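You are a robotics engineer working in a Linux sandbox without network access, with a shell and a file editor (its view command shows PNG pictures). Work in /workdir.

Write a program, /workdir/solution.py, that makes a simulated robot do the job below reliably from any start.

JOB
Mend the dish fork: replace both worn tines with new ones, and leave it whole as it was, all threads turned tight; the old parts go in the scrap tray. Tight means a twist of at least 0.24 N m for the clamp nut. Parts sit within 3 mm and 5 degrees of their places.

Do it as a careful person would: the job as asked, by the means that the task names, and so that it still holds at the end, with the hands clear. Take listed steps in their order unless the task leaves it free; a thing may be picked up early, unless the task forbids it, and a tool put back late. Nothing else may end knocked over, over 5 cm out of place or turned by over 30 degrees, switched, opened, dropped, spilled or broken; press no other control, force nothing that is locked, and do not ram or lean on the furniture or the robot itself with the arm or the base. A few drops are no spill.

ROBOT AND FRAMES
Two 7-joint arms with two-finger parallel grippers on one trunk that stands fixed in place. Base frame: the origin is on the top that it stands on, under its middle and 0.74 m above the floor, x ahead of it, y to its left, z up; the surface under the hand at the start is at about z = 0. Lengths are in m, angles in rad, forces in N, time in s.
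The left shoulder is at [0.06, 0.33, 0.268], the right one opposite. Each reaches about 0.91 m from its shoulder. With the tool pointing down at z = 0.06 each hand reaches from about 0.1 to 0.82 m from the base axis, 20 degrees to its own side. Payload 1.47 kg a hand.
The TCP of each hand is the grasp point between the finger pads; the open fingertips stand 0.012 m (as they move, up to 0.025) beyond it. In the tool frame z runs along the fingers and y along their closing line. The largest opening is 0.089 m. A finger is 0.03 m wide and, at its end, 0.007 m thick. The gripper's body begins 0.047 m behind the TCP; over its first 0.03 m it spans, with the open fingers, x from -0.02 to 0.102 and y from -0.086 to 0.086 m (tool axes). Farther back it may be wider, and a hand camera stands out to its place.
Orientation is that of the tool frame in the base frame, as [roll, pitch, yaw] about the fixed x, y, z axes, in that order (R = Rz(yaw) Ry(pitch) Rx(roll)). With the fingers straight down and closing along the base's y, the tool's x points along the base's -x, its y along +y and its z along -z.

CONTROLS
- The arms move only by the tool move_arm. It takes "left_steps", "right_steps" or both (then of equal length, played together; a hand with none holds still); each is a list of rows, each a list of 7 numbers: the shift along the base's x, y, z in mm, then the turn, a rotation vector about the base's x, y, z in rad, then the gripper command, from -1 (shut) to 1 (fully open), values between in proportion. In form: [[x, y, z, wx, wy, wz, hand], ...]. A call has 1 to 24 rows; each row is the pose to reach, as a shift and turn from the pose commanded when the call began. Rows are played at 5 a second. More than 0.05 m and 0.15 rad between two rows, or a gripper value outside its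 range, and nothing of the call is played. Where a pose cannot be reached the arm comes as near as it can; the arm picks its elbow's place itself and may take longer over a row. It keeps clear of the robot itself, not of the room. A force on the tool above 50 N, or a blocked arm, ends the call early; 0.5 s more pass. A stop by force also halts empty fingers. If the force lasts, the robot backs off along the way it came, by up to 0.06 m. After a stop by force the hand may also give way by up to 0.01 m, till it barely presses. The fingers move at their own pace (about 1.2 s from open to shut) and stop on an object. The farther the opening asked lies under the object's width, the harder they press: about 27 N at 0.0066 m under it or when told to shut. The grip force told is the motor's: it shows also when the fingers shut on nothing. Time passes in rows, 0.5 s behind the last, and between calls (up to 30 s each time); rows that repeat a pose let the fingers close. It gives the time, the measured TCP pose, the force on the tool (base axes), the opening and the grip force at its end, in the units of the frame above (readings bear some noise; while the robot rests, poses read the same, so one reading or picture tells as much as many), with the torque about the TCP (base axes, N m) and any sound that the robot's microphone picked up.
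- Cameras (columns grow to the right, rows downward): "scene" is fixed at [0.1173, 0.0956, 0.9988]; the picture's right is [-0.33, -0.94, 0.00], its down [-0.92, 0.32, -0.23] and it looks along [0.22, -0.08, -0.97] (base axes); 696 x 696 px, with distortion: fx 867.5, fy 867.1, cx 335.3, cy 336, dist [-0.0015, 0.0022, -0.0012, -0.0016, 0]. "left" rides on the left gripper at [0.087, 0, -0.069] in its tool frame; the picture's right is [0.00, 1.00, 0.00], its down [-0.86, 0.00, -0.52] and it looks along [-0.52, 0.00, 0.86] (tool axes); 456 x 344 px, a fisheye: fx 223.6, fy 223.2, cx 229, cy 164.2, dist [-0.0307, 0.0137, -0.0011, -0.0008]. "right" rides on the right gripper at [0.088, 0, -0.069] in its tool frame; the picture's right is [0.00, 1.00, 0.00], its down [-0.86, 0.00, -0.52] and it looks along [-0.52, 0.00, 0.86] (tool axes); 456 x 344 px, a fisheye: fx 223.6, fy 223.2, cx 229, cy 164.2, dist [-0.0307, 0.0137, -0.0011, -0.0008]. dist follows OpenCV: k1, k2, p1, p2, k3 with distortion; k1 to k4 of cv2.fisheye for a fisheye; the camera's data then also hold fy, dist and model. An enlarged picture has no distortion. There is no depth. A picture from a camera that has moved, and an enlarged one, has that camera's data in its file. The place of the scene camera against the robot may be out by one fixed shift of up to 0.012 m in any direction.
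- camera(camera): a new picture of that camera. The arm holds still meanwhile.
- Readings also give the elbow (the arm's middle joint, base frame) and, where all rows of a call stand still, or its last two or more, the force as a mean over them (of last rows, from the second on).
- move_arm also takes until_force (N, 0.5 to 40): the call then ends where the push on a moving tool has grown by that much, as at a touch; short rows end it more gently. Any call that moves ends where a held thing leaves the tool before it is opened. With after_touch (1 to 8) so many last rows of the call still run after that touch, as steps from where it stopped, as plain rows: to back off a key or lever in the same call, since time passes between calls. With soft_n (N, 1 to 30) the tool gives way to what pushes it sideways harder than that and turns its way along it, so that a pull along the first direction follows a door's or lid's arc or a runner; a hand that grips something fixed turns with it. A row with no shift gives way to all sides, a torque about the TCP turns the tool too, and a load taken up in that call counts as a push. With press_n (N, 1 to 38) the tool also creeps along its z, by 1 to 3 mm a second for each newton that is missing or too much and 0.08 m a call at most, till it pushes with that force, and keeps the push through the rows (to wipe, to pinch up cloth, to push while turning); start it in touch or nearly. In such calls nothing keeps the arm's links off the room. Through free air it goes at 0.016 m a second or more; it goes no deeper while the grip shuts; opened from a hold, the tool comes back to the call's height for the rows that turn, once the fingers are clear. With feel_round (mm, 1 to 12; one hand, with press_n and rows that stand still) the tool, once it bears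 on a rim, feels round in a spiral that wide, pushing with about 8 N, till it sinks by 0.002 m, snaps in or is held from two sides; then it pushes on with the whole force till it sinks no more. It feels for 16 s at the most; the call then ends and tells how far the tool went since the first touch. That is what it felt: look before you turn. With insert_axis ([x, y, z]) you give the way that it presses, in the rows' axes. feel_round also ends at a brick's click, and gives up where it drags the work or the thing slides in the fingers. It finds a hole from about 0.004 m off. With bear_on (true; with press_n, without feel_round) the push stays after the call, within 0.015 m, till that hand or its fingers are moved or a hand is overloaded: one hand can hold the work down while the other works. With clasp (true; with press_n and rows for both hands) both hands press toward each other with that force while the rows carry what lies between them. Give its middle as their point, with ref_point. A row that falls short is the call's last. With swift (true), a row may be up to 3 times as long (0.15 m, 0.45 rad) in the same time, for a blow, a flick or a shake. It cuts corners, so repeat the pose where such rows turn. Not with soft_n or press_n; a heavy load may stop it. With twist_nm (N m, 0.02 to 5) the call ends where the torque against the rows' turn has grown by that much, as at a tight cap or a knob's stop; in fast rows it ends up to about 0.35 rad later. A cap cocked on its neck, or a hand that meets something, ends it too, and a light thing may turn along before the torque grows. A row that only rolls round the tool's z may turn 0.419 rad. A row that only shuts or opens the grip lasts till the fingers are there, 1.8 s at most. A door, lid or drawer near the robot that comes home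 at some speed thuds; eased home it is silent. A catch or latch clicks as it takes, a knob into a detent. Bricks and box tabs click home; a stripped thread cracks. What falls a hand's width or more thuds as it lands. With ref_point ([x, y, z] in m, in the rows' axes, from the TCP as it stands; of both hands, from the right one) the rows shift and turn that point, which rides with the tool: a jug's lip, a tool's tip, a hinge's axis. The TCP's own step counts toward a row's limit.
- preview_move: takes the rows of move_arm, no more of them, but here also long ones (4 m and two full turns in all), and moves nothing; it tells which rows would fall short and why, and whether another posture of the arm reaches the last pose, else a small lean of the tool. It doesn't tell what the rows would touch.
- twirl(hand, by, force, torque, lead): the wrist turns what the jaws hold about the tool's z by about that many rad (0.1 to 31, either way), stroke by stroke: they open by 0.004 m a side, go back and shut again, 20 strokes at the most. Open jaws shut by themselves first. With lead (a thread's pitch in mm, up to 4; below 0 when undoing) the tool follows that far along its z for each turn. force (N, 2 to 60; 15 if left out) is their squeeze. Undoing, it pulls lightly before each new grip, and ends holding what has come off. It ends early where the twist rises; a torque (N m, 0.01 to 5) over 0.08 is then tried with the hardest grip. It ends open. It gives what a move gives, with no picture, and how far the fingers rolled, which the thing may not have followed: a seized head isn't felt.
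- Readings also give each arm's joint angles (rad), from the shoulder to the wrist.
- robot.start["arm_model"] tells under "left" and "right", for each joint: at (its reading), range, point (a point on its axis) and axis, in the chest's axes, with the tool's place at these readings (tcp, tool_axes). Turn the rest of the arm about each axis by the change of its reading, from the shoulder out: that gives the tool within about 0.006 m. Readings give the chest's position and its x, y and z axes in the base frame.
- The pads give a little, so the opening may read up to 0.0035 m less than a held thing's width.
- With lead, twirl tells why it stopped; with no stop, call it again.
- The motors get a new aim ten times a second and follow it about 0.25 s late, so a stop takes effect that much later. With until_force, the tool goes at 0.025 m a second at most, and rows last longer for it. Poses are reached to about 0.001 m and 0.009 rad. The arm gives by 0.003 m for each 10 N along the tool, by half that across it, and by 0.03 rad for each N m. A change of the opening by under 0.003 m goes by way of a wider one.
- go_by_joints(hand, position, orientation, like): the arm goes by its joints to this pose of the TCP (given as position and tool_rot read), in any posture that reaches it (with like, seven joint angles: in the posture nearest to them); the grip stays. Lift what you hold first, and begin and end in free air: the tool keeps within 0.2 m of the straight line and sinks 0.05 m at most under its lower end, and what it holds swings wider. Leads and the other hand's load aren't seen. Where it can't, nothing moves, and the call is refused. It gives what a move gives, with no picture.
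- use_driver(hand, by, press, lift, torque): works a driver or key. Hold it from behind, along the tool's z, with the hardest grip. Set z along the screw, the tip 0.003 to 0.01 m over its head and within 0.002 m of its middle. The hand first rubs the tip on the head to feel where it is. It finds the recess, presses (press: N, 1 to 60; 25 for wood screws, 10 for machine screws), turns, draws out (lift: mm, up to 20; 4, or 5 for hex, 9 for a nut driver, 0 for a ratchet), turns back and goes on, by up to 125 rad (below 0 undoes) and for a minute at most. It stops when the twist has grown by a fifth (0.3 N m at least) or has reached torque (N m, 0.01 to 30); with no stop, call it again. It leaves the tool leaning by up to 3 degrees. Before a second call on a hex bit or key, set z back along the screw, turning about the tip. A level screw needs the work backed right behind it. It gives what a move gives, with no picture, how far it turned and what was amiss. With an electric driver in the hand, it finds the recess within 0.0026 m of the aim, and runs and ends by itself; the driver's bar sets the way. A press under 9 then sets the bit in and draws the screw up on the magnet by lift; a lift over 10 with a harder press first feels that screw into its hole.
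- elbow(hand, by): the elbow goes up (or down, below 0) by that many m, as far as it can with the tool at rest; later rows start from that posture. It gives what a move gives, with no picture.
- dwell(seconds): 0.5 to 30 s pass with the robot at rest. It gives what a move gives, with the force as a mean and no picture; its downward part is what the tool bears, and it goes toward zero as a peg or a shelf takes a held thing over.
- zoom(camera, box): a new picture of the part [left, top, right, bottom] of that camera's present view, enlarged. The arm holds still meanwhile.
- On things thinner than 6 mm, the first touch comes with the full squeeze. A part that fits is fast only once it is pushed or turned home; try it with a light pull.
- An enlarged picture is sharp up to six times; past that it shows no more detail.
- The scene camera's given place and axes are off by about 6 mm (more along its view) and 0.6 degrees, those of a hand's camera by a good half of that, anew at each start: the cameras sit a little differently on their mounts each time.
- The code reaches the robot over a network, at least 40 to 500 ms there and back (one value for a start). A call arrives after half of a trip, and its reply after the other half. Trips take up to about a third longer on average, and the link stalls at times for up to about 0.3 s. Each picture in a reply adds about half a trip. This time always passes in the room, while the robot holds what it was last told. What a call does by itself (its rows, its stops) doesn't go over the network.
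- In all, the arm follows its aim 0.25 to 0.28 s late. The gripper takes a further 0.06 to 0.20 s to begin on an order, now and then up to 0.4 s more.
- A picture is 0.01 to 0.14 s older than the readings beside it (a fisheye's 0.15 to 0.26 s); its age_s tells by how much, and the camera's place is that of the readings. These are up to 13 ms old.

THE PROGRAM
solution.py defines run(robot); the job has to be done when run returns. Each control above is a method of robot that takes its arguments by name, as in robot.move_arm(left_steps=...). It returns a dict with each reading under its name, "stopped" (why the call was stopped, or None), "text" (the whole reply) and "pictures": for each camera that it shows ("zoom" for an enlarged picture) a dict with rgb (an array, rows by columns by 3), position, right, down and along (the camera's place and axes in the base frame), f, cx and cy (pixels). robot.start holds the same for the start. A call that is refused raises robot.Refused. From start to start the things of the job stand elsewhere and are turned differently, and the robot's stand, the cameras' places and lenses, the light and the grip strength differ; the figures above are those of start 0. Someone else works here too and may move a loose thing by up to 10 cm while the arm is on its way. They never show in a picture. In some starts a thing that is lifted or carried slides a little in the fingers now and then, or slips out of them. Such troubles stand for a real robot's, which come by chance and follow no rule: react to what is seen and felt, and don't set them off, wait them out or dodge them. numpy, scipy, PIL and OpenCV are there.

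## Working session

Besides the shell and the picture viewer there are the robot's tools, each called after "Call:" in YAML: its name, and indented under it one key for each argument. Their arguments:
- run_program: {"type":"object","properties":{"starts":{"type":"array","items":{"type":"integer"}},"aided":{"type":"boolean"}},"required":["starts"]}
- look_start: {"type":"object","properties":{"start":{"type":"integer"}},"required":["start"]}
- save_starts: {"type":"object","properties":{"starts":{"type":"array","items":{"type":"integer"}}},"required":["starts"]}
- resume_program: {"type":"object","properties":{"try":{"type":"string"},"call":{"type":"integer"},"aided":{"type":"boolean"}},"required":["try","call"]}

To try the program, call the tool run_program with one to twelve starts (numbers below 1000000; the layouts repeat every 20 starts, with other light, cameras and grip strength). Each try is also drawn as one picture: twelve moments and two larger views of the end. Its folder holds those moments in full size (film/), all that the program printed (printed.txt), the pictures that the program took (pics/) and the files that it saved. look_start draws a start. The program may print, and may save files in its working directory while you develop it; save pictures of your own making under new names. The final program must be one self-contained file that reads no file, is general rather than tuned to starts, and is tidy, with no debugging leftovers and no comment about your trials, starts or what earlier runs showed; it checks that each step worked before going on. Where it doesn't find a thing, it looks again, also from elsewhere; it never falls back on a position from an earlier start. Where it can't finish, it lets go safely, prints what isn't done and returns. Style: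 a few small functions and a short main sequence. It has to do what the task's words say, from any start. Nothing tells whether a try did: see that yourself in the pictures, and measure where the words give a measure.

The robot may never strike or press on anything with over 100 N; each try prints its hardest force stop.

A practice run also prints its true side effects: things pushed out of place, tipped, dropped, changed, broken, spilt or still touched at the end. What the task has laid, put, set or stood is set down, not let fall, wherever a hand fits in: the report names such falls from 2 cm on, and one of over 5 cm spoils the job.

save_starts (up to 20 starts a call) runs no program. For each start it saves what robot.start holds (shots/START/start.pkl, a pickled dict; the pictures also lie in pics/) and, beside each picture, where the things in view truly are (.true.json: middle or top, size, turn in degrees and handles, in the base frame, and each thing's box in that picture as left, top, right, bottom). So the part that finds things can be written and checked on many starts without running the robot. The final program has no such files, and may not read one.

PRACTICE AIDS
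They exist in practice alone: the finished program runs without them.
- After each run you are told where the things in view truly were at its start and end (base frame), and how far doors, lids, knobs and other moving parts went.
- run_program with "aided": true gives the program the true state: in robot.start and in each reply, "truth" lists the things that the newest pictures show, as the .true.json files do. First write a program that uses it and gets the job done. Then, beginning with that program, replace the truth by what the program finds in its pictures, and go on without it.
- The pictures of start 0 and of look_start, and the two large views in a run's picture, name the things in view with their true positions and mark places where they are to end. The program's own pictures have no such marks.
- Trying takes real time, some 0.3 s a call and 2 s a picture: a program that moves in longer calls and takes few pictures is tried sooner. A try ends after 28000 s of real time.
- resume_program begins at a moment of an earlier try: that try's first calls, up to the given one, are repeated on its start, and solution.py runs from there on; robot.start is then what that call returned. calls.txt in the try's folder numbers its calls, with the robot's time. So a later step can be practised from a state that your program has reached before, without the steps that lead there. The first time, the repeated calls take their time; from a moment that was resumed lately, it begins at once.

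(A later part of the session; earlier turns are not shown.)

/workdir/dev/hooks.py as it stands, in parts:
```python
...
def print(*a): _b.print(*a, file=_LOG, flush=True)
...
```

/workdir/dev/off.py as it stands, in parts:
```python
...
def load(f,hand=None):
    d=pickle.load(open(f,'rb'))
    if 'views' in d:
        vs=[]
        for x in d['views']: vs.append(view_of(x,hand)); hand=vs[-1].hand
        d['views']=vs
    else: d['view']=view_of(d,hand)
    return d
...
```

```bash
cd /workdir; sed -n 950,1411p dev/main.py
```

```text
    def measure_fork(self):
        """Looks at the fork from all round: gives its exact pose and the camera's true mounting."""
        hand, shape, views, guesses = self.hand, whole_fork(), [], []
        for yaw, x, z in ((0, 10, 190), (-np.pi / 2, -30, 215), (-np.pi / 2, 110, 215),
                          (np.pi / 2, -30, 215), (np.pi / 2, 110, 215), (np.pi, 30, 175)):
            tool = self.fork @ pose(x, 0, z, yaw) @ pose(-30) @ DOWN
            if hand.reaches(tool):
                hand.travel(tool, WIDE_OPEN)
                views.append(hand.look(apply(self.fork, box_points(shape.outer, 40.0))))
                spread = (10, 10, 0, 0, 0, 0.02) if guesses else (24, 14, 0, 0, 0, 0.07)
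                self.fork = locate(views[-1], shape, self.fork, self.fork, spread)[0]
                guesses.append(locate(views[-1], shape, self.fork, self.fork, (6, 6, 9, 0, 0, 0.012))[0])
        self.fork, share = solve_mount(views, guesses, shape)
        if len(views) < 3 or share < 0.45:
            raise Trouble("the fork could not be measured")

    def survey(self):
        """Finds the new tines and the tray, and maps the free table."""
        centre, views = apply(self.fork, (90, 0, 0)), []
        for hand in itertools.chain(self.overlook(centre), self.overlook(apply(self.fork, (300, 0, 0)))):
            views.append(hand.look())
            tines, trays = spot(views, NEW_TINE, centre, 390, 0), spot(views, TRAY, centre, 600, 0)
            if len(views) >= 3 and len(tines) >= 2 and trays:
                self.map_table(views, [(trays[0], [TRAY_BOX])] + [(placed, [TINE_BOX]) for placed in tines[:2]])
                return tines[:2], trays[0]
        raise Trouble("the new tines or the scrap tray were not found")

    def map_table(self, views, loose):
        """Gives the hand room(points): the distance from all that is foreign to the job, taken to rise steeply."""
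        cell = 4.0
        points = level_grid(self.fork[:, 3], 560, 0, cell)
        known = clearance(points.reshape(-1, 3), [(self.fork, [box(-100, 200, -72, 72, 0, 9)]), *loose]) < 20
        clear = np.any([view.colours(points)["table"] for view in views], 0) | known.reshape(points.shape[:2])
        room = cell * (distance_transform_edt(clear) - distance_transform_edt(~clear))
        self.hand.room = lambda places: 0.3 * places[:, 2] + map_coordinates(
            room, (places - points[0, 0])[:, :2].T / cell, order=0, cval=-99)

    def inspect(self, part, spread):
        """Looks closely at where the part should lie; tells whether it is there."""
        view, pivot = self.hand.look(part.corners(14)), pose(*part.middle, heading(part.pose))
        shape, solids, guesses = part.shape, self.solids(part), [part.pose]
        if len(shape.twins) == 1:
            guesses.append(pivot @ pose(yaw=np.pi) @ inv(pivot) @ part.pose)
        placed, share = max((locate(view, shape, guess, pivot, spread, solids) for guess in guesses), key=lambda fit:
                            align([view], shape, fit[0], (1.0, 0.7, 0.5), pivot, (2, 2, 2, 0, 0, 0.02), solids)[1])
        part.lost = share < 0.68
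        part.pose = part.pose if part.lost else placed
        return not part.lost

    def scan(self, part, last, margin, wrong=()):
        """Rough poses of a part within margin of last, and the views from all sides that gave them."""
        shape, barred = part.shape, self.solids(part) + list(wrong)
        bounds = box(*np.ravel(shape.outer.T + [-margin, margin]))
        area = np.clip(apply(last, box_points(bounds, 30.0)), [-np.inf, -np.inf, 0], [np.inf, np.inf, 60])
        views = [hand.look(area) for hand in self.overlook(apply(last, shape.middle), 4, 210)]
        return views, hunt(views, shape, last, np.ptp(bounds, axis=0).max() / 2, lambda points: (
            (clearance(points, barred) == 0) | (self.hand.room(points * [1, 1, 0]) < -12)))

    def search(self, part):
        """Looks for a part that has fallen or been moved: where it last was, then ever wider around."""
        wrong = []
        wide = (self.scan(part, pose(x, y) @ part.pose, 150, wrong)[1][0]
                for x, y in ((0, 0), (0, 0), (0, 200), (0, -200), (0, 0), (-150, 0), (150, 0)))
        for guess in itertools.chain([part.pose], wide):
            views, rough = self.scan(part, guess, 35)
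            placed, share = best_fit(views, part.shape, [guess, *rough[:10]], self.solids(part))
            if share > 0.63:
                part.found_at(placed)
                if part.shape is NUT and face_up(part.pose)[2]:
                    alike = (part.pose @ twin for twin in NUT.twins[:3])
                    part.pose = next((frame for frame in alike if any(self.grasps_for(part, frame))), part.pose)
                self.hand.skyline = max(FORK_TOP, part.corners(0)[:, 2].max())
                return
            wrong.append((placed, [part.shape.outer]))
        part.pose = at_height(part.pose, 0)
        raise Lost(f"the {part.name} was not found")

    # ---- planning

    def room_for(self, tool, opening, part):
        """Whether the arm can hold the open gripper there without touching anything but the part."""
        points = apply(tool, gripper_points(opening))
        return (self.hand.reaches(tool) and points[:, 2].min() > 0.5 and self.hand.room(points).min() > 2
                and clearance(points, self.solids(part)).min() > 1.5
                and (tool[2, 2] < -0.98 or self.hand.can_lean(tool)))

    def usable(self, part, placed, grasps):
        """Those grasps that there is room for, both in taking the part and in setting it down."""
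        if len(part.shape.twins) > 1:
            grasps = sorted(grasps, key=lambda grasp: self.hand.wrist_turn(placed @ grasp.tool))
        for grasp in grasps:
            after = None if grasp.lay is None else apply(grasp.lay @ grasp.tool, gripper_points(grasp.width))
            if (after is None or after[:, 2].min() > 0.5) and self.room_for(placed @ grasp.tool, grasp.opening, part):
                yield grasp

    def grasps_for(self, part, placed=None):
        placed = part.pose if placed is None else placed
        return (grasp for way in part.ways(placed) for grasp in self.usable(part, placed, way))

    def choose_grasp(self, part):
        """The best grasp that there is room for, or the next one after each miss."""
        grasps = list(itertools.islice(self.grasps_for(part), part.misses + 1))
        if not grasps:
            raise Trouble(f"no room to grasp the {part.name}")
        return grasps[-1]

    def tool_for(self, part, goal):
        """A tool pose within reach that brings the held part to goal."""
        tools = [goal @ twin @ inv(part.in_hand) for twin in part.shape.twins if twin[2, 2] * goal[2, 2] > 0.99]
        return next((tool for tool in tools if self.hand.reaches(tool)), goal @ inv(part.in_hand))

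    def free_place(self, part, lay, tools):
        """A clear spot near the fork where the held part can lie as in lay and be taken on from.

        tools(goal) gives the poses of the tool that need room when it is set down at goal.
        """
        flat = part.shape.lying(face_up(lay))
        outline, onward = apply(flat, box_points(part.shape.outer, 15.0)) * [1, 1, 0], part.ways(flat)[0]
        column = np.vstack([outline + [0, 0, z] for z in (3, 30, 55)])
        things = [(self.fork, STAND), *self.bad_places] + [
            (other.pose, [other.shape.outer]) for other in self.parts if other is not part]
        shifts, turns = grid(*[np.arange(-300, 301, 20)] * 2), np.pi / 4 * np.array([0, 2, -2, 4, 1, -1, 3, -3])
        for (gap, leeway), turn in itertools.product(((38, 0), (24, 0), (24, 50), (15, 130)), turns):
            places = []
            for place in (pose(x, y) @ self.fork @ pose(yaw=turn) for x, y in shifts):
                room, radius = self.hand.room(apply(place, outline)).min(), self.hand.radius(place)
                if (room > gap - 10 and 275 < radius < 570 + leeway and apart(place, pose()) > 155
                        and self.spare.radius(place) > 230 - leeway):
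                    places.append((apart(place, self.fork) - 2.5 * min(room, 95) + 2 * max(radius, 520), place))
            for _, place in sorted(places, key=lambda pair: pair[0]):
                if (clearance(apply(place, column), things).min() > gap
                        and all(self.room_for(tool, part.grasp.opening, part) for tool in tools(place @ lay))
                        and any(self.usable(part, place @ flat, onward))
                        and (leeway or self.hand.way_is_free(self.tool_for(part, place @ lay)))):
                    return place @ lay
        raise Trouble(f"no room to set down the {part.name}")

    # ---- handling

    def persist(self, step, *args):
        """Does a step; after a mishap the hand gets clear and the step begins anew."""
        for attempt in range(TRIES):
            try:
                if attempt:
                    self.hand.get_clear()
                return step(*args)
            except Trouble as trouble:
                if attempt == TRIES - 1 or isinstance(trouble, Lost):
                    raise
                print(f"Trying again, as {trouble}.")

    def make_way(self, part):
        """Moves the nearest part that lies loose on the table away from one that it crowds."""
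        gaps = {other: clearance(part.corners(0), [(other.pose, [other.shape.outer])]).min()
                for other in self.parts if other is not part and other.grasps and abs(other.pose[2, 3]) < 1}
        other = min(gaps, key=gaps.get, default=None)
        if other and gaps[other] < 35 and other.misses < 2 and any(self.grasps_for(other)):
            self.set_aside(other)

    def approach(self, part):
        """Hovers empty-handed over the part's grasp until it is seen to lie right there."""
        if self.hand.held:
            self.put_down(self.hand.held)
        for _ in range(4):
            if part.lost:
                self.search(part)
            if part.misses > 1 or not any(self.grasps_for(part)):
                self.make_way(part)
            grasp, before = self.choose_grasp(part), part.middle
            self.hand.travel(part.pose @ grasp.tool @ pose(z=-HOVER), grasp.opening)
            if self.inspect(part, (8, 8, 0, 0, 0, yaw_spread(part))) and np.linalg.norm(part.middle - before) < 12:
                return self.choose_grasp(part)
        raise Trouble(f"the {part.name} could not be pinned down")

    def close_on(self, part, grasp):
        """Goes in along the fingers and closes them; checks that the part is between them."""
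        hand, tool = self.hand, part.pose @ grasp.tool
        hand.travel(tool @ pose(z=-HOVER), grasp.opening)
        hand.settle(tool @ pose(z=-20 if grasp.lay is None else -40), within=0.7)
        way = difference(tool, hand.tool)[:3] @ tool[:3, 2]
        hand.play(hand.path(hand.aim @ pose(z=way), 4.0), until_force=5)
        if apply(inv(tool), hand.tool[:3, 3])[2] < -2.5:
            raise Trouble(f"the fingers met something on the way to the {part.name}")
        hand.set_fingers(grasp.width - PINCH)
        if not hand.grips(grasp.width):
            hand.set_fingers(grasp.opening)
            raise Trouble(f"the fingers missed the {part.name}")
        hand.held, part.grasp, part.in_hand = part, grasp, inv(hand.tool) @ part.pose

    def grab(self, part):
        """Takes the part as it lies and eases it up off its seat."""
        try:
            self.close_on(part, self.approach(part))
        except Trouble:
            part.misses, part.lost = part.misses + 1, True
            raise
        part.misses, self.hand.skyline = 0, FORK_TOP
        self.hand.rise(self.hand.aim[2, 3] + 28, stride=4.0)

    def pick(self, part):
        """Takes the part upright into the hand; one that has toppled is first stood up on the table."""
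        for _ in range(5):
            if self.hand.held is not part:
                self.grab(part)
            if part.grasp.lay is None:
                return
            self.put_down(part)
        raise Trouble(f"the {part.name} could not be stood up")

    def measure_held(self, part):
        """Sees how the part now lies between the fingers: slid, and perhaps tilted as well."""
        hand = self.hand
        guess, pivot = hand.tool @ part.in_hand, hand.tool @ pose(z=fingertip(part.grasp.width) - 6)
        view = hand.look(part.corners(14, guess))
        turn = np.pi / 12 if part.shape is NUT else 0.012
        level, tilted = (locate(view, part.shape, guess, pivot, (10, 1, 6, 0.07 * tilt, tilt, turn))
                         for tilt in (0.0, 0.15))
        placed, share = tilted if tilted[1] > level[1] + 0.05 else level
        for far in ((12, 1, 26, 0, 0, turn), (100, 1, 3, 0, 0, turn), (14, 0, 14, 0, 0.7, 0)):
            if share < 0.8:
                fit = locate(view, part.shape, guess, pivot, far)
                for _ in range(2):
                    fit = locate(view, part.shape, fit[0], pivot, (8, 1, 8, 0.03, 0.15, turn))
                placed, share = fit if fit[1] > share else (placed, share)
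        if share > 0.62:
            part.in_hand = inv(hand.tool) @ placed

    def set_down(self, part, goal, entry, slack, push=0.0, probes=1):
        """Carries the held part over goal and lowers it from just above the height entry.

        Where it stops over slack short, it feels its way in with push, or is tried a little to each side.
        """
        def short():
            if push and part.shape is HOOD:
                return not hand.snapped
            return hand.tool[2, 3] > tool[2, 3] + slack

        hand, tool = self.hand, self.tool_for(part, goal)
        goal = tool @ part.in_hand
        hand.travel(pose(z=entry + 22) @ tool)
        self.measure_held(part)
        tool = goal @ inv(part.in_hand)
        for beside in PROBES[:probes]:
            hand.settle(pose(*beside, entry + 3) @ tool, part.in_hand[:3, 3])
            hand.lower(tool[2, 3] - 3)
            if push and short():
                hand.press_home(push)
            if not short():
                part.pose, part.misses = goal, 0
                return
        part.misses += 1
        raise Trouble(f"the {part.name} did not go down into its place")

    def release(self, part):
        """Lets go of the part and looks at how it lies."""
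        self.hand.let_go(part.grasp.opening)
        if not self.inspect(part, (4, 4, 0, 0, 0, yaw_spread(part))):
            self.search(part)

    def turn_over(self, part):
        """Stands a tine that is held by one end on its other end, and draws it down flat, right side up."""
        hand, length, tip = self.hand, 190.0, pose(z=fingertip(part.grasp.width))
        by_lip = part.grasp.tool[0, 3] > part.shape.middle[0]
        last = pose(*part.shape.middle[:2], 3, np.pi * by_lip) @ pose(-85) @ DOWN
        arc = [last @ offset([1.35 * length * (np.cos(slope) - 1), 0, -length * np.sin(slope), 0, -0.75 * slope, 0])
               @ inv(tip) for slope in np.linspace(1.3, 0, 48)]
        goal = self.free_place(part, part.shape.lying(FACES[2]), lambda goal: [goal @ tool for tool in arc[::-9]])
        self.bad_places.append((goal, [part.shape.outer]))
        hand.travel(pose(z=25) @ goal @ arc[0])
        hand.lower(hand.aim[2, 3] - 45, force=3.0)
        higher = difference(hand.aim, goal @ arc[0])[2]
        hand.play([pose(z=higher * share) @ goal @ tool for share, tool in zip(np.linspace(1, 0, 48), arc)],
                  until_force=25)
        part.pose = goal
        hand.let_go(part.grasp.opening)
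        self.search(part)

    def put_down(self, part):
        """Sets the held part on a free spot: turned as its grasp has it or, failing room for that, as it lay."""
        if part.grasp.end_over:
            self.turn_over(part)
            return
        lay = part.shape.lying(FACES[2]) if part.grasp.lay is None else part.grasp.lay
        try:
            goal = self.free_place(part, lay, lambda goal: [self.tool_for(part, goal)])
        except Trouble:
            goal = self.free_place(part, part.shape.lying(face_up(part.pose)), lambda goal: [self.tool_for(part, goal)])
        self.bad_places.append((goal, [part.shape.outer]))
        self.set_down(part, goal, 6, 5)
        self.bad_places.pop()
        self.release(part)

    # ---- the steps of the job

    def set_aside(self, part):
        self.pick(part)
        self.put_down(part)

    def scrap(self, part, tray):
        """Lays a worn tine in the tray, whichever side of it is up; one that has fallen in is laid anew."""
        hand = self.hand
        if part.lost:
            self.search(part)
        if not lies_in(part, tray) or part.misses < 2 and any(self.grasps_for(part)):
            if hand.held is not part:
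                self.grab(part)
            hand.travel(self.tool_for(part, pose(z=110) @ self.bed(part, tray)))
            if not self.inspect(tray, (16, 16, 0, 0, 0, 0.2)):
                views = [hand.look() for _ in self.overlook(tray.middle, 2)]
                tray.pose = [*spot(views, TRAY, tray.middle, 300, 0), tray.pose][0]
                raise Trouble("the scrap tray is not where it was seen")
            self.set_down(part, self.bed(part, tray), 30, 13)
            self.release(part)
        if not lies_in(part, tray):
            raise Trouble(f"the {part.name} is not in the scrap tray")

    def bed(self, part, tray):
        """A place along the tray for the held tine, clear of what is in there and easy to reach."""
        lay = part.shape.lying(face_up(DOWN @ part.in_hand))
        others = [(other.pose, other.shape.boxes) for other in self.parts if other not in (part, tray)]
        beds = [(rank, tray.pose @ pose(x, side * y, 4, yaw) @ lay)
                for rank, (x, y) in enumerate(((0, 22), (10, 22), (-10, 22), (10, 13), (-10, 13), (0, 32), (0, 0)))
                for side in (1, -1) for yaw in (0, np.pi)]

        def merit(rank, bed):
            tool, gap = bed @ inv(part.in_hand), clearance(part.corners(0, bed), others).min()
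            return self.hand.reaches(tool), min(gap, 14), -rank, self.hand.radius(tool)

        return max(beds, key=lambda pair: merit(*pair))[1]

    def fit(self, part, goal, entry, slack, push=0.0):
        """Puts a part in its place on the fork; one that keeps missing is laid down and grasped anew."""
        if self.hand.held is part and part.misses > 1:
            self.put_down(part)
        self.pick(part)
        self.set_down(part, goal, entry - goal[2, 3], slack, push, 1 if push else len(PROBES))
        self.release(part)
        if not part.is_at(goal):
            raise Trouble(f"the {part.name} sits out of place")
        if part.shape is HOOD and not self.hand.snapped:
            raise Trouble("the hood has not snapped on")

    def true_up(self, part, seat):
        """Looks at a tine under the plate; the closing fingers swing one that has been jogged back into line."""
        hand, grasp = self.hand, self.approach(part)
        if not part.is_at(seat):
            hand.move(seat @ grasp.tool @ pose(z=-20), grasp.width + 22)
            hand.settle(seat @ grasp.tool)
            hand.set_fingers(grasp.width - 2)
            part.pose = seat
            self.release(part)
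        if not part.is_at(seat):
            raise Trouble(f"the {part.name} is out of line")

    def unscrew(self, nut):
        """Turns the nut off the stud; ends with it in the fingers."""
        hand, grasp = self.hand, self.approach(nut)
        tool = pose(*self.fork[:2, 3], nut.pose[2, 3], heading(nut.pose)) @ grasp.tool
        hand.settle(pose(z=20) @ tool)
        hand.settle(tool)
        for attempt in range(5):
            if "come off" in hand.twirl(-4.9, **({"torque": 1.0} if attempt == 0 else {})):
                hand.asked, hand.held = grasp.width - PINCH, nut
                nut.grasp, nut.in_hand = grasp, inv(grasp.tool)
                return
        nut.lost = True
        raise Trouble("the nut did not come off")

    def screw_on(self, nut):
        """Sets the nut over the stud, turns it tight and sees that it is down on the plate."""
        hand, seat = self.hand, self.fork @ pose(z=NUT_Z)
        if nut.lost:
            self.search(nut)
        if hand.held is not nut and nut.off_place(seat)[0] < THREAD - 1:
            self.unscrew(nut)
        self.pick(nut)
        self.set_down(nut, pose(z=THREAD) @ seat, STUD_TOP - NUT_Z - THREAD, 2.5, push=8)
        hand.held, nut.pose, stopped = None, seat, ""
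        for _ in range(5):
            stopped = stopped or hand.twirl(4.9, torque=TWIST)
        hand.let_go(nut.grasp.opening)
        if not self.inspect(nut, (0, 0, 9, 0, 0, np.pi / 12)):
            raise Trouble("the nut has come off the stud")
        if "torque asked for" not in stopped or nut.off_place(seat)[0] > 2.0:
            raise Trouble("the nut did not go down tight")

    def stand_down(self):
        """Puts down whatever is held and takes the hand up and clear."""
        hand, part = self.hand, self.hand.held
        for step in (lambda: hand.held and self.put_down(part),
                     lambda: hand.held and (hand.lower(20.0), hand.let_go(part.grasp.opening)),
                     lambda: hand.rise(SURVEY_Z)):
            with contextlib.suppress(Trouble, hand.robot.Refused):
                step()


def lies_in(part, tray):
    corners = apply(inv(tray.pose), part.corners(0))
    return (abs(corners[:, :2]) < TRAY_BOX[1, :2]).all() and corners[:, 2].max() < 36


def take_stock(bench):
    """Looks the bench over and lists the parts on it."""
    bench.persist(bench.spare.park)
    bench.find_fork()
    bench.persist(bench.measure_fork)
    new_poses, tray_pose = bench.persist(bench.survey)
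    fork = bench.fork
    hood = Part("hood", HOOD, fork @ pose(z=HOOD_Z), upright_grasps(55, 72, 31, [0], (np.pi / 2, -np.pi / 2)))
    nut = Part("nut", NUT, fork @ pose(z=NUT_Z), upright_grasps(31, 48, 4.5, [0], np.arange(12) * np.pi / 6))
    plate = Part("clamp plate", PLATE, fork @ pose(z=PLATE_Z), upright_grasps(76, WIDE_OPEN, 1.5, [0], (0, np.pi)))
    worn = [tine("worn tine", WORN_TINE, fork @ pose(0, y, SEAT_Z)) for y in (-TINE_Y, TINE_Y)]
    new = sorted((tine("new tine", NEW_TINE, placed) for placed in new_poses),
                 key=lambda part: abs(apply(inv(fork), part.middle)[1]))
    bench.parts = [hood, nut, plate, *worn, *new, Part("scrap tray", TRAY, tray_pose)]


def plan(bench):
    """The steps of the job as (words, step, arguments), and the detours to a nut that has fallen under the tines."""
    hood, nut, plate, *tines, tray = bench.parts
    worn, new = tines[:2], tines[2:]
    seats = sorted((part.pose for part in worn), key=lambda seat: -apart(seat, new[1].pose))
    strip = [("take the clamp plate off", bench.set_aside, plate),
             *[("scrap a worn tine", bench.scrap, part, tray) for part in worn]]
    build = [*[("fit a new tine", bench.fit, part, seat, PIN_TOP, 7) for part, seat in zip(new, seats)],
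             ("fit the clamp plate", bench.fit, plate, plate.pose, STUD_TOP, 3),
             *[("line a new tine up", bench.true_up, part, seat) for part, seat in zip(new, seats)]]
    uncover = [(f"take the {part.name} off the fork", bench.set_aside, part) for part in (plate, *new, nut)]
    steps = [("take the hood off", bench.set_aside, hood),
             ("undo the nut", bench.unscrew, nut),
             ("set the nut aside", bench.set_aside, nut),
             *strip,
             *build,
             ("turn the nut tight", bench.screw_on, nut),
             ("fit the hood", bench.fit, hood, hood.pose, NUT_Z + 18, 0, 22)]
    return steps, {"set the nut aside": strip, "turn the nut tight": uncover + build}


def work(bench, steps, detours):
    """Does the steps and strikes them off; one that cannot get at its part comes again after its detour."""
    while steps:
        words, step, part, *args = steps[0]
        try:
            bench.persist(step, part, *args)
            del steps[0]
        except Trouble:
            if words not in detours or not part.lost:
                raise
            detour = detours.pop(words)
            steps[:] = detour + [later for later in steps if not any(later is first for first in detour)]


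def run(robot):
    bench, steps = Bench(robot), [("mend the fork",)]
    try:
        take_stock(bench)
        steps, detours = plan(bench)
        work(bench, steps, detours)
    except Exception as trouble:
        print(f"Stopped: {trouble}. Not done: {', '.join(step[0] for step in steps)}.")
    bench.stand_down()
```

```bash
cd /workdir; cat dev/hooks.py; echo ------; cat dev/hb.py; echo ------; cat dev/sweep.py; echo -----; cat dev/ends.py; echo ----; cat dev/ed.py; cat dev/sum.sh; ls runs/036_start716 runs/036_start719; ls runs/036_start716/pics | head; ls shots; ls shots/16 shots/16/*
```

```text
# ---- development hooks
import time as _time, pickle as _pickle, traceback as _tb
import builtins as _b
_LOG = open('log.txt', 'w')
def print(*a): _b.print(*a, file=_LOG, flush=True)
np.set_printoptions(precision=2, suppress=True, linewidth=200)
_N = [0]; _T0 = _time.time(); _STATE = {'t': 0, 'truth': None}
def _ps(T): return f"({T[0,3]:.1f},{T[1,3]:.1f},{T[2,3]:.1f} yaw {np.degrees(heading(T)):.1f} up {T[2,:3]})"
def _name(shape): return next((k for k, v in globals().items() if v is shape), 'FORK')
def _draw(view, shape, placed, solids, tag):
    im = view.picture['rgb'][:, :, ::-1].copy()
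    ed = view.visible(shape, placed, solids)
    if len(ed):
        e, nn, w = view.edges_near(ed, placed, 0.5)
        px = view.pixels(apply(inv(view.camera) @ placed, ed[:, :3]))
        for a, b, c in zip(px, e, w):
            ok = np.hypot(*(a - b)) < 0.45 * view.per_mm(ed,placed) and c > 0.1
            cv2.circle(im, tuple(np.round(a * 16).astype(int).tolist()), 14, (0, 255, 0) if ok else (0, 0, 255), -1, cv2.LINE_AA, 4)
    cv2.putText(im, tag, (3, im.shape[0] - 6), 0, 0.5, (0, 255, 255), 1)
    return im
def _pack(view):
    pic = dict(view.picture); pic['rgb'] = cv2.imencode('.png', pic['rgb'])[1]
    return dict(picture=pic, gripper=view.gripper, mount=view.hand.mount, table=view.hand.table)
_locate = locate
def locate(view, shape, guess, pivot, spread, solids=(), *a, **k):
    t = _time.process_time(); placed, share = _locate(view, shape, guess, pivot, spread, solids, *a, **k)
    _N[0] += 1
    cv2.imwrite(f'fit_{_N[0]:03d}.jpg', _draw(view, shape, placed, solids, f'{_N[0]} {_name(shape)} {share:.2f}'))
    _pickle.dump(dict(_pack(view), shape=_name(shape), guess=guess, pivot=pivot, spread=spread, solids=list(solids), placed=placed, share=share, held=getattr(view.hand.held, 'name', None)), open(f'fit_{_N[0]:03d}.pkl', 'wb'))
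    print(f'  fit {_N[0]} {_name(shape)} {_ps(placed)} share {share:.2f} d {difference(placed, guess) * [1,1,1,57.3,57.3,57.3]} cpu {_time.process_time() - t:.1f}')
    return placed, share
_scan = Bench.scan; _NAME = {'HOOD': 'fork hood', 'NUT': 'clamp nut', 'PLATE': 'clamp plate', 'NEW_TINE': 'new tine', 'WORN_TINE': 'worn tine'}
def _true(part, mid):
    ts = [t for t in _STATE['truth'] or [] if t['name'] == _NAME[_name(part.shape)]]
    return min(ts, key=lambda t: np.linalg.norm(1000 * np.array(t['centre']) - mid)) if ts else None
def _scan2(self, part, last, margin, wrong=()):
    views, rough = _scan(self, part, last, margin, wrong); _N[0] += 1; _STATE['scan'] = (views, _N[0]); _STATE['shares'] = []
    cv2.imwrite(f'hunt_{_N[0]:03d}.jpg', np.hstack([_draw(v, part.shape, rough[0], self.solids(part), f'{_N[0]}') for v in views]))
    _pickle.dump(dict(views=[_pack(v) for v in views], shape=_name(part.shape), last=last, margin=margin, wrong=list(wrong), solids=self.solids(part), rough=rough[:12], truth=_STATE['truth']), open(f'hunt_{_N[0]:03d}.pkl', 'wb'))
    print(f'scan {_N[0]} {"wide" if margin > 60 else "close"} {_name(part.shape)} {apply(rough[0], part.shape.middle).round(0)}')
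    return views, rough
Bench.scan = _scan2
_refine = refine
def refine(views, shape, rough, solids):
    placed, share = _refine(views, shape, rough, solids); _STATE['shares'].append(share)
    print(f'  refine {apply(placed, shape.middle).round(0)} up {placed[2, :3]} {share:.2f}'); return placed, share
_found = Part.found_at
def _found2(self, placed):
    _found(self, placed); t = _true(self, self.middle); views, n = _STATE['scan']
    cv2.imwrite(f'hunt_{n:03d}.jpg', np.hstack([_draw(v, self.shape, self.pose, (), f'{n}') for v in views]))
    print(f'FOUND {n} {self.middle.round(0)} tilt {np.degrees(np.arccos(np.clip(self.pose[2, 2], -1, 1))):.0f} s{max(_STATE["shares"]):.2f}' + (f' true {t["tilt"]} e{np.linalg.norm(1000 * np.array(t["centre"]) - self.middle):.0f}' if t else ''))
Part.found_at = _found2
_solve = solve_mount
def solve_mount(views, *a):
    f, s = _solve(views, *a); print('  MOUNT fork', _ps(f), round(s, 2)); return f, s
_spot = spot
def spot(views, shape, *a):
    r = _spot(views, shape, *a); print('  spot', _name(shape), [_ps(p @ pose(shape.middle[0])) for p in r]); return r
class _Spy:
    def __init__(s, robot): s._r = robot; s.start = robot.start; s.Refused = robot.Refused; s.n = 0
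    def __getattr__(s, name):
        def call(**k):
            r = getattr(s._r, name)(**k); s.n += 1
            if r.get('truth'): _STATE['truth'] = r['truth']
            if 't' in r and name not in ('camera', 'zoom'):
                _STATE['t'] = r['t']; h = k.get('hand') or ('left' if 'left_steps' in k else 'right')
                ex = [(l[:60] if 'force on the tool changed' in l else l[:220]) for l in r['text'].split('\n') if not l.startswith(('left_', 'right_', 'chest', 't:', 'truth', 'stops so far')) and 'joints allow' not in l]
                print(f"    #{s.n} {r['t']:.0f}s {name[:4]} {h[0]} {np.array(r[h+'_position'])*1000} rot {wrap(r[h+'_tool_rot'][0]-np.pi):.3f} {r[h+'_tool_rot'][1]:.3f} {r[h+'_tool_rot'][2]:.3f} o {r[h+'_opening']*1000:.1f} g {r[h+'_grasp_force']:.0f} F {r[h+'_contact_force']} Tz {r[h+'_torque'][2]} q {np.round(r[h+'_joint angles'],1).tolist()} ez {r[h+'_elbow'][2]:.2f}", {a: b for a, b in k.items() if 'steps' not in a and a != 'hand'} or '', ex or '')
            return r
        return call
def _trace(cls, name):
    f = getattr(cls, name)
    def g(self, *a, **k):
        print(f'{name} {getattr(a[0], "name", "") if a else ""} [sim {_STATE["t"]:.0f} real {_time.time() - _T0:.0f}]'); r = f(self, *a, **k)
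        if name == 'set_down': print(f'  down {a[0].name} short {(self.hand.tool @ a[0].in_hand)[2,3] - a[1][2,3]:.1f}')
        if name == 'fit': d, an = a[0].off_place(a[1]); print(f'OK {a[0].name} {d:.1f} {np.degrees(an):.1f}')
        if name == 'screw_on': print(f'OK nut z {a[0].pose[2,3]:.1f}')
        if name == 'close_on' and a[1].lay is not None: print(f'WAY {a[0].name} up {a[0].pose[2,:3].round(1)} to {a[1].lay[2,:3].round(1)} tool {self.hand.tool[2,:3].round(1)}')
        return r
    setattr(cls, name, g)
for _n in ('measure_fork', 'survey', 'close_on', 'set_down', 'search', 'unscrew', 'screw_on', 'set_aside', 'scrap', 'fit'):
    _trace(Bench, _n)
_ti = Trouble.__init__
def _tinit(self, *a):
    _ti(self, *a)
    _N[0] += 1; print('TROUBLE', _N[0], *a); _STATE['nt'] = _STATE.get('nt', 0) + 1
    if _STATE['nt'] > 30 or _time.time() - _T0 > 3600: raise RuntimeError('cut off')
    for c in ('left', 'scene'): cv2.imwrite(f'trouble_{_N[0]:03d}_{c}.jpg', _STATE['robot'].camera(camera=c)['pictures'][c]['rgb'][:, :, ::-1])
Trouble.__init__ = _tinit
_run = run
def run(robot):
    _STATE['robot'] = _Spy(robot)
    try: globals().get('_scenario', _run)(_STATE['robot'])
    except Exception: print(_tb.format_exc())
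    print(f'END sim {_STATE["t"]:.0f} real {_time.time() - _T0:.0f}')
------
from off import *
import json,functools
class R: pass
@functools.cache
def bench_of(run):
    s=int(run.split('start')[1]); r=R(); r.start=pickle.load(open(f'/workdir/shots/{s%20}/start.pkl','rb')); b=Bench(r); b.fork=true_fork(run)
    d=pickle.load(open(sorted(glob.glob(run+'/fit_*.pkl'))[12],'rb')); b.hand.mount=d['mount']; b.hand.table=d['table']
    vs=[]
    for f in sorted(glob.glob(run+'/pics/*_left.json'))[1:9]:
        p=json.load(open(f))
        if abs(p['position'][2]-0.359)>0.01 or p.get('model')!='fisheye' or len(vs)>=3: continue
        p['rgb']=cv2.imread(f[:-4]+'png')[:,:,::-1]; v=View(p,b.hand); v.tool=given(p)@inv(given(r.start['pictures']['left']))@b.hand.first_view.tool; vs.append(v)
    c=apply(b.fork,(90,0,0)); b.tines=spot(vs,NEW_TINE,c,390,0)[:2]; b.tray=spot(vs,TRAY,c,600,0)[0]
    b.map_table(vs,[(b.tray,[TRAY_BOX])]+[(p,[TINE_BOX]) for p in b.tines]); return b
------
from hb import *
import re
pts=np.vstack([gripper_points(0),gripper_points(WIDE_OPEN)])
for run in sys.argv[1:]:
    b=bench_of('../runs/'+run); h=b.hand; prev=None; out=[]; n=0; on=False
    for l in open('../runs/'+run+'/log.txt'):
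        if l.startswith('set_aside'): on=True
        m=re.match(r'\s+#(\d+) \d+s (\w+) l \[(.*?)\] rot (\S+) (\S+) (\S+) .* q (\[.*?\])',l)
        if not m: continue
        T=pose(*map(float,m[3].split())); T[:3,:3]=Rotation.from_euler('xyz',[float(m[4])+np.pi,float(m[5]),float(m[6])]).as_matrix()
        if on and prev is not None and m[2]=='move' and T[2,3]>110 and prev[0][2,3]>110 and (apart(T,prev[0])>10):
            h.aim,h.joints=prev
            fr=np.array(h.path(T,35.0)); c=b.hand.room(apply_all(fr,pts).reshape(-1,3)).reshape(len(fr),-1).min(1); n+=1
            out.append((round(float(c.min())),int(m[1]),prev[0][:3,3].round().astype(int).tolist(),T[:3,3].round().astype(int).tolist(),round(float(min(c[0],c[-1])))))
        prev=(T,json.loads(m[7]))
    out.sort(); print(run,n,'neg',sum(o[0]<0 for o in out),'<15:',sum(o[0]<15 for o in out),*out[:2],flush=True)
-----
import cv2,glob,sys,numpy as np
tiles=[]
for d in sorted(glob.glob(f'/workdir/runs/{sys.argv[1]}_*')):
    calls=[l.split() for l in open(d+'/calls.txt')]
    last=max(i for i,c in enumerate(calls) if c[3]=='twirl')
    k=sum(c[3]=='zoom' for c in calls[:last]); z=sorted(glob.glob(d+'/pics/*_zoom.png'),key=lambda f:int(f.split('/')[-1].split('_')[0]))
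    ims=[]
    for f in (z[k],z[-1]):
        im=cv2.imread(f); s=210/max(im.shape[:2]); im=cv2.resize(im,None,fx=s,fy=s,interpolation=cv2.INTER_AREA); t=np.zeros((212,212,3),np.uint8); t[:im.shape[0],:im.shape[1]]=im; ims.append(t)
    t=np.hstack(ims); cv2.putText(t,d.split('start')[1],(3,15),0,0.55,(0,255,255),2); tiles.append(t)
while len(tiles)%3: tiles.append(tiles[0]*0)
cv2.imwrite(f'/workdir/tmp/ends_{sys.argv[1]}.png',np.vstack([np.hstack(tiles[i:i+3]) for i in range(0,len(tiles),3)]))
----
P='/workdir/dev/main.py'
class Ed:
    def __enter__(s): s.s=open(P).read(); return s
    def __exit__(s,t,*a):
        if t is None: open(P,'w').write(s.s)
    def rep(s,a,b):
        assert s.s.count(a)==1,(s.s.count(a),a); s.s=s.s.replace(a,b)
    def between(s,a,b,new):
        assert s.s.count(a)==1,(s.s.count(a),a)
        i=s.s.index(a); j=s.s.index(b,i); s.s=s.s[:i]+new+s.s[j:]
#!/bin/bash
for d in $(ls -dv /workdir/runs/$1_*); do echo -n "== $(basename $d): "; grep -hE "^(TROUBLE|END|OK|WAY|DROP|FAILED|Stopped|FOUND|scan.*wide)|crack|Error" $d/log.txt | grep -v "left the fingers" | sed -E 's/ rot .* ez [0-9.]+//; s/TROUBLE/T/; s/^scan ([0-9]+) wide.*/w\1/; s/^OK.*/ok/; s/^WAY.*/WAY/; s/FOUND/F/; s/ +/ /g; s/\[ /[/g; s/\. / /g; s/\.\]/]/g; s/-0([] ])/0\1/g; s/ the / /g; s/ of its place//; s/END sim/END/' | cut -c1-${2:-70} | tr '\n' '|' ; echo; done
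runs/036_start716:
calls.txt
film.png
printed.txt
solution.py

runs/036_start719:
calls.txt
film.png
printed.txt
solution.py
0
1
10
11
12
13
14
15
16
17
18
19
2
3
4
5
6
7
8
9
shots/16/start.pkl

shots/16:
pics
start.pkl

shots/16/pics:
000_left.json
000_left.png
000_left.true.json
000_right.json
000_right.png
000_right.true.json
000_scene.json
000_scene.png
000_scene.true.jsonls: cannot access 'runs/036_start716/pics': No such file or directory
```

View /workdir/runs/036_start716/film.png

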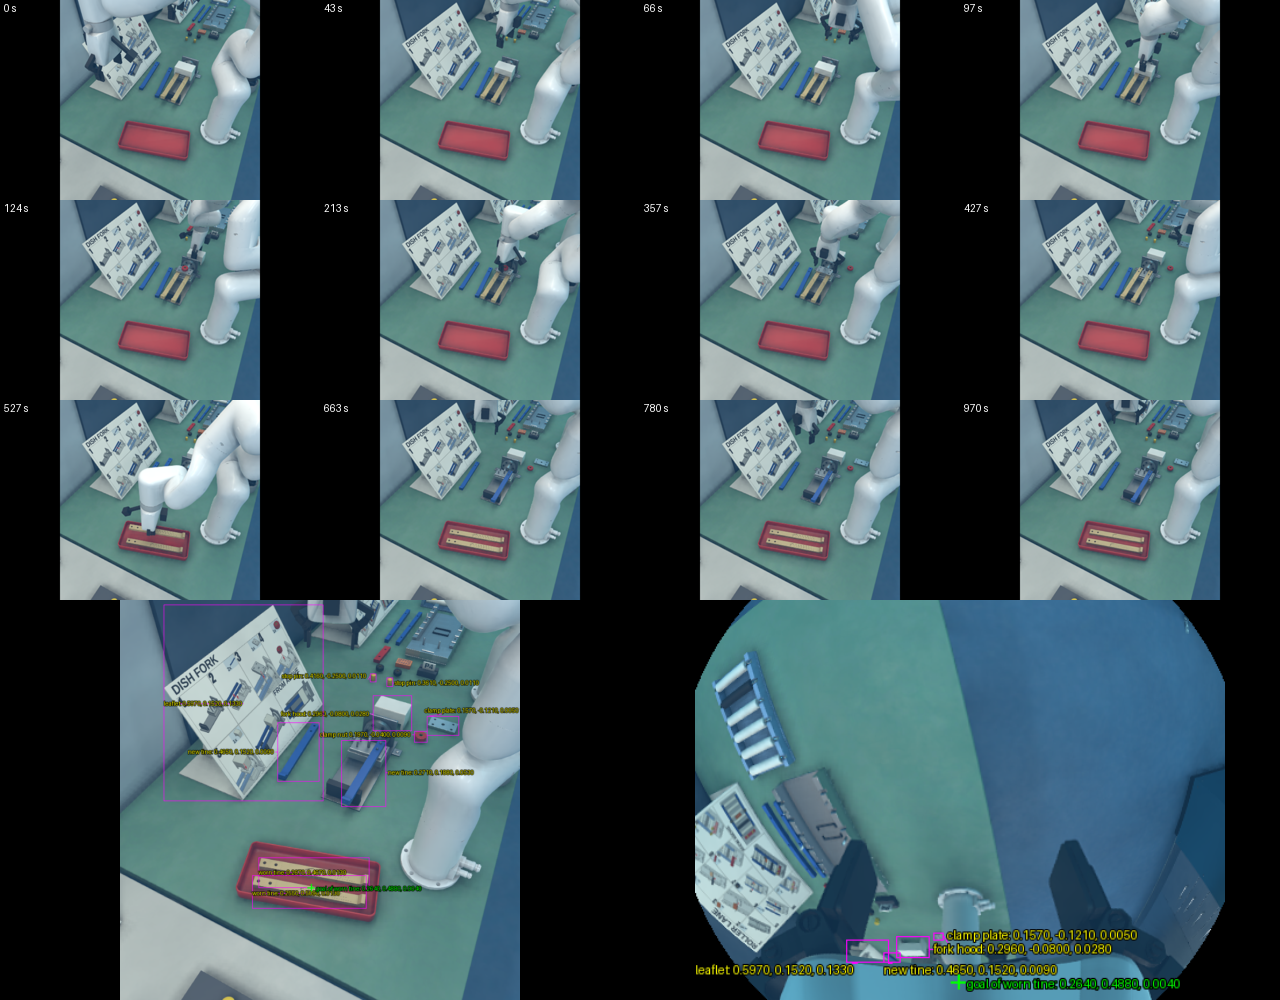

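```bash
cd /workdir; cat runs/036_start716/printed.txt runs/036_start719/printed.txt; cat dev/off.py; python - <<'E'
import json
for s in range(20):
    d=json.load(open(f'shots/{s}/pics/000_scene.true.json'))
    th=d if isinstance(d,list) else d.get('things',d)
    if s==16: print(json.dumps(th)[:2500])
    print(s,[(t['name'][:8],[round(1000*v) for v in t['centre'][:2]],t.get('turn', t.get('yaw'))) for t in th if t['name'] in('new tine','scrap tray') or 'leaf' in t['name'] or 'sheet' in t['name']])
E
diff dev/final_v8.py dev/final_v9.py | head -150
```

```text
Trying again, as the clamp plate has left the fingers.
Trying again, as no room to grasp the new tine.
Trying again, as no room to grasp the new tine.
Trying again, as no room to grasp the new tine.
Trying again, as no room to grasp the new tine.
Trying again, as no room to grasp the new tine.
Trying again, as no room to grasp the new tine.
Trying again, as no room to grasp the new tine.
Trying again, as no room to grasp the new tine.
Trying again, as no room to grasp the new tine.
Stopped: no room to grasp the new tine. Not done: fit a new tine, fit the clamp plate, line a new tine up, line a new tine up, turn the nut tight, fit the hood.
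Trying again, as no room to grasp the new tine.
Trying again, as no room to grasp the new tine.
Trying again, as no room to grasp the new tine.
Trying again, as no room to grasp the new tine.
Trying again, as no room to grasp the new tine.
Trying again, as no room to grasp the new tine.
Trying again, as no room to grasp the new tine.
Trying again, as no room to grasp the new tine.
Trying again, as no room to grasp the new tine.
Stopped: no room to grasp the new tine. Not done: fit a new tine, fit the clamp plate, line a new tine up, line a new tine up, turn the nut tight, fit the hood.
import sys,pickle,glob,re; sys.path.insert(0,'/workdir/dev'); sys.path.insert(0,'/workdir/tmp')
import numpy as np, cv2, os
if os.environ.get('M01'):
    import m01 as M
    from m01 import *
else:
    import main as M
    from main import *
np.set_printoptions(precision=2,suppress=True,linewidth=200)
class H: pass
def given(p):
    g=np.eye(4); g[:3]=np.column_stack([p["right"],p["down"],p["along"],1000*np.asarray(p["position"])]); return g
def view_of(d,hand=None):
    p=dict(d['picture']); p['rgb']=cv2.imdecode(p['rgb'],-1)
    if hand is None:
        hand=H(); hand.table=d['table']
        hand.mount=d['mount'] if 'mount' in d else inv(d['gripper'][0])@given(p)@d['mount_error']
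    hand.tool=d['gripper'][0]; hand.opening=2*d['gripper'][1][0][0,1]
    return View(p,hand)
def load(f,hand=None):
    d=pickle.load(open(f,'rb'))
    if 'views' in d:
        vs=[]
        for x in d['views']: vs.append(view_of(x,hand)); hand=vs[-1].hand
        d['views']=vs
    else: d['view']=view_of(d,hand)
    return d
def ps(T): return f"({T[0,3]:.2f},{T[1,3]:.2f},{T[2,3]:.2f} yaw {np.degrees(heading(T)):.1f} up {T[2,:3]})"
def draw(view,shape,placed,solids=(),tag='',s=2):
    im=cv2.resize(view.picture['rgb'][:,:,::-1],None,fx=s,fy=s,interpolation=cv2.INTER_CUBIC)
    ed=view.visible(shape,placed,solids)
    if len(ed):
        e,nn,w=view.edges_near(ed,placed,0.5)
        px=view.pixels(apply(inv(view.camera)@placed,ed[:,:3]))
        for a,b,c in zip(px,e,w):
            ok=np.hypot(*(a-b))<0.45*view.per_mm(ed,placed) and c>0.1
            cv2.circle(im,tuple(np.round(((a+.5)*s-.5)*16).astype(int).tolist()),16,(0,255,0) if ok else (0,0,255),-1,cv2.LINE_AA,4)
    cv2.putText(im,tag,(3,im.shape[0]-6),0,0.6,(0,255,255),1)
    return im
FORK_Y={**dict.fromkeys((0,1,2,3,6,10,11,12,15,18,19),-100),9:-50,7:0,13:0,**dict.fromkeys((4,5,14,16),100),8:200,17:200}
def true_fork(run): return pose(296,FORK_Y[int(run.split('start')[1])%20],0,np.pi/2)
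def cal_views(run):
    hand=None; vs=[]
    for f in sorted(glob.glob(run+'/fit_*.pkl'))[:14]:
        d=pickle.load(open(f,'rb'))
        if d['shape']!='FORK': break
        if d['spread'][2]==0: continue
        d=load(f,hand); hand=d['view'].hand; vs.append(d)
    return vs
229c229
<          box(-77, -69, -46, 46, 5, FORK_TOP), box(-69, -54, -36, 36, 8, 82),
---
>          box(-79, -66, -46, 46, 5, FORK_TOP), box(-69, -54, -36, 36, 8, 82),
266c266
<     for thick, near, far in ((7.5, 0, 13), (14, 13, 38), (21, 38, 50), (33, 50, 62), (46, 62, 95)):
---
>     for thick, near, far in ((7.5, 0, 13), (14, 13, 38), (21, 38, 50), (33, 50, 62), (62 - 0.18 * opening, 62, 95)):
854a855,858
>     def is_at(self, goal):
>         distance, angle = self.off_place(goal)
>         return distance <= 2.0 and angle <= 0.05
> 
1020a1025
>         part.pose = at_height(part.pose, 0)
1224c1229
<         """Sets the held part on a free spot of the table."""
---
>         """Sets the held part on a free spot: turned as its grasp has it or, failing room for that, as it lay."""
1229c1234,1237
<         goal = self.free_place(part, lay, lambda goal: [self.tool_for(part, goal)])
---
>         try:
>             goal = self.free_place(part, lay, lambda goal: [self.tool_for(part, goal)])
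>         except Trouble:
>             goal = self.free_place(part, part.shape.lying(face_up(part.pose)), lambda goal: [self.tool_for(part, goal)])
1280,1282c1288,1289
<         distance, angle = part.off_place(goal)
<         if distance > 2.0 or angle > 0.05:
<             raise Trouble(f"the {part.name} sits {distance:.1f} mm out of place")
---
>         if not part.is_at(goal):
>             raise Trouble(f"the {part.name} sits out of place")
1285a1293,1304
>     def true_up(self, part, seat):
>         """Looks at a tine under the plate; the closing fingers swing one that has been jogged back into line."""
>         hand, grasp = self.hand, self.approach(part)
>         if not part.is_at(seat):
>             hand.move(seat @ grasp.tool @ pose(z=-20), grasp.width + 22)
>             hand.settle(seat @ grasp.tool)
>             hand.set_fingers(grasp.width - 2)
>             part.pose = seat
>             self.release(part)
>         if not part.is_at(seat):
>             raise Trouble(f"the {part.name} is out of line")
> 
1333,1334c1352,1353
< def plan(bench):
<     """Looks the bench over; gives the steps of the job as (words, step, arguments)."""
---
> def take_stock(bench):
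>     """Looks the bench over and lists the parts on it."""
1340d1358
<     seats = [fork @ pose(0, y, SEAT_Z) for y in (-TINE_Y, TINE_Y)]
1344c1362
<     worn = [tine("worn tine", WORN_TINE, seat) for seat in seats]
---
>     worn = [tine("worn tine", WORN_TINE, fork @ pose(0, y, SEAT_Z)) for y in (-TINE_Y, TINE_Y)]
1347,1358c1365,1400
<     seats.sort(key=lambda seat: -apart(seat, new[1].pose))
<     tray = Part("scrap tray", TRAY, tray_pose)
<     bench.parts = [hood, nut, plate, *worn, *new, tray]
<     return [("take the hood off", bench.set_aside, hood),
<             ("undo the nut", bench.unscrew, nut),
<             ("set the nut aside", bench.set_aside, nut),
<             ("take the clamp plate off", bench.set_aside, plate),
<             *[("scrap a worn tine", bench.scrap, part, tray) for part in worn],
<             *[("fit a new tine", bench.fit, part, seat, PIN_TOP, 7) for part, seat in zip(new, seats)],
<             ("fit the clamp plate", bench.fit, plate, plate.pose, STUD_TOP, 3),
<             ("turn the nut tight", bench.screw_on, nut),
<             ("fit the hood", bench.fit, hood, hood.pose, NUT_Z + 18, 0, 22)]
---
>     bench.parts = [hood, nut, plate, *worn, *new, Part("scrap tray", TRAY, tray_pose)]
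> 
> 
> def plan(bench):
>     """The steps of the job as (words, step, arguments), and the detours to a nut that has fallen under the tines."""
>     hood, nut, plate, *tines, tray = bench.parts
>     worn, new = tines[:2], tines[2:]
>     seats = sorted((part.pose for part in worn), key=lambda seat: -apart(seat, new[1].pose))
>     strip = [("take the clamp plate off", bench.set_aside, plate),
>              *[("scrap a worn tine", bench.scrap, part, tray) for part in worn]]
>     build = [*[("fit a new tine", bench.fit, part, seat, PIN_TOP, 7) for part, seat in zip(new, seats)],
>              ("fit the clamp plate", bench.fit, plate, plate.pose, STUD_TOP, 3),
>              *[("line a new tine up", bench.true_up, part, seat) for part, seat in zip(new, seats)]]
>     uncover = [(f"take the {part.name} off the fork", bench.set_aside, part) for part in (plate, *new, nut)]
>     steps = [("take the hood off", bench.set_aside, hood),
>              ("undo the nut", bench.unscrew, nut),
>              ("set the nut aside", bench.set_aside, nut),
>              *strip,
>              *build,
>              ("turn the nut tight", bench.screw_on, nut),
>              ("fit the hood", bench.fit, hood, hood.pose, NUT_Z + 18, 0, 22)]
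>     return steps, {"set the nut aside": strip, "turn the nut tight": uncover + build}
> 
> 
> def work(bench, steps, detours):
>     """Does the steps and strikes them off; one that cannot get at its part comes again after its detour."""
>     while steps:
>         words, step, part, *args = steps[0]
>         try:
>             bench.persist(step, part, *args)
>             del steps[0]
>         except Trouble:
>             if words not in detours or not part.lost:
>                 raise
>             detour = detours.pop(words)
>             steps[:] = detour + [later for later in steps if not any(later is first for first in detour)]
1364,1367c1406,1408
<         steps = plan(bench)
<         while steps:
<             bench.persist(*steps[0][1:])
<             steps.pop(0)
---
>         take_stock(bench)
>         steps, detours = plan(bench)
>         work(bench, steps, detours)Traceback (most recent call last):
  File "<stdin>", line 6, in <module>
KeyError: 'centre'
```

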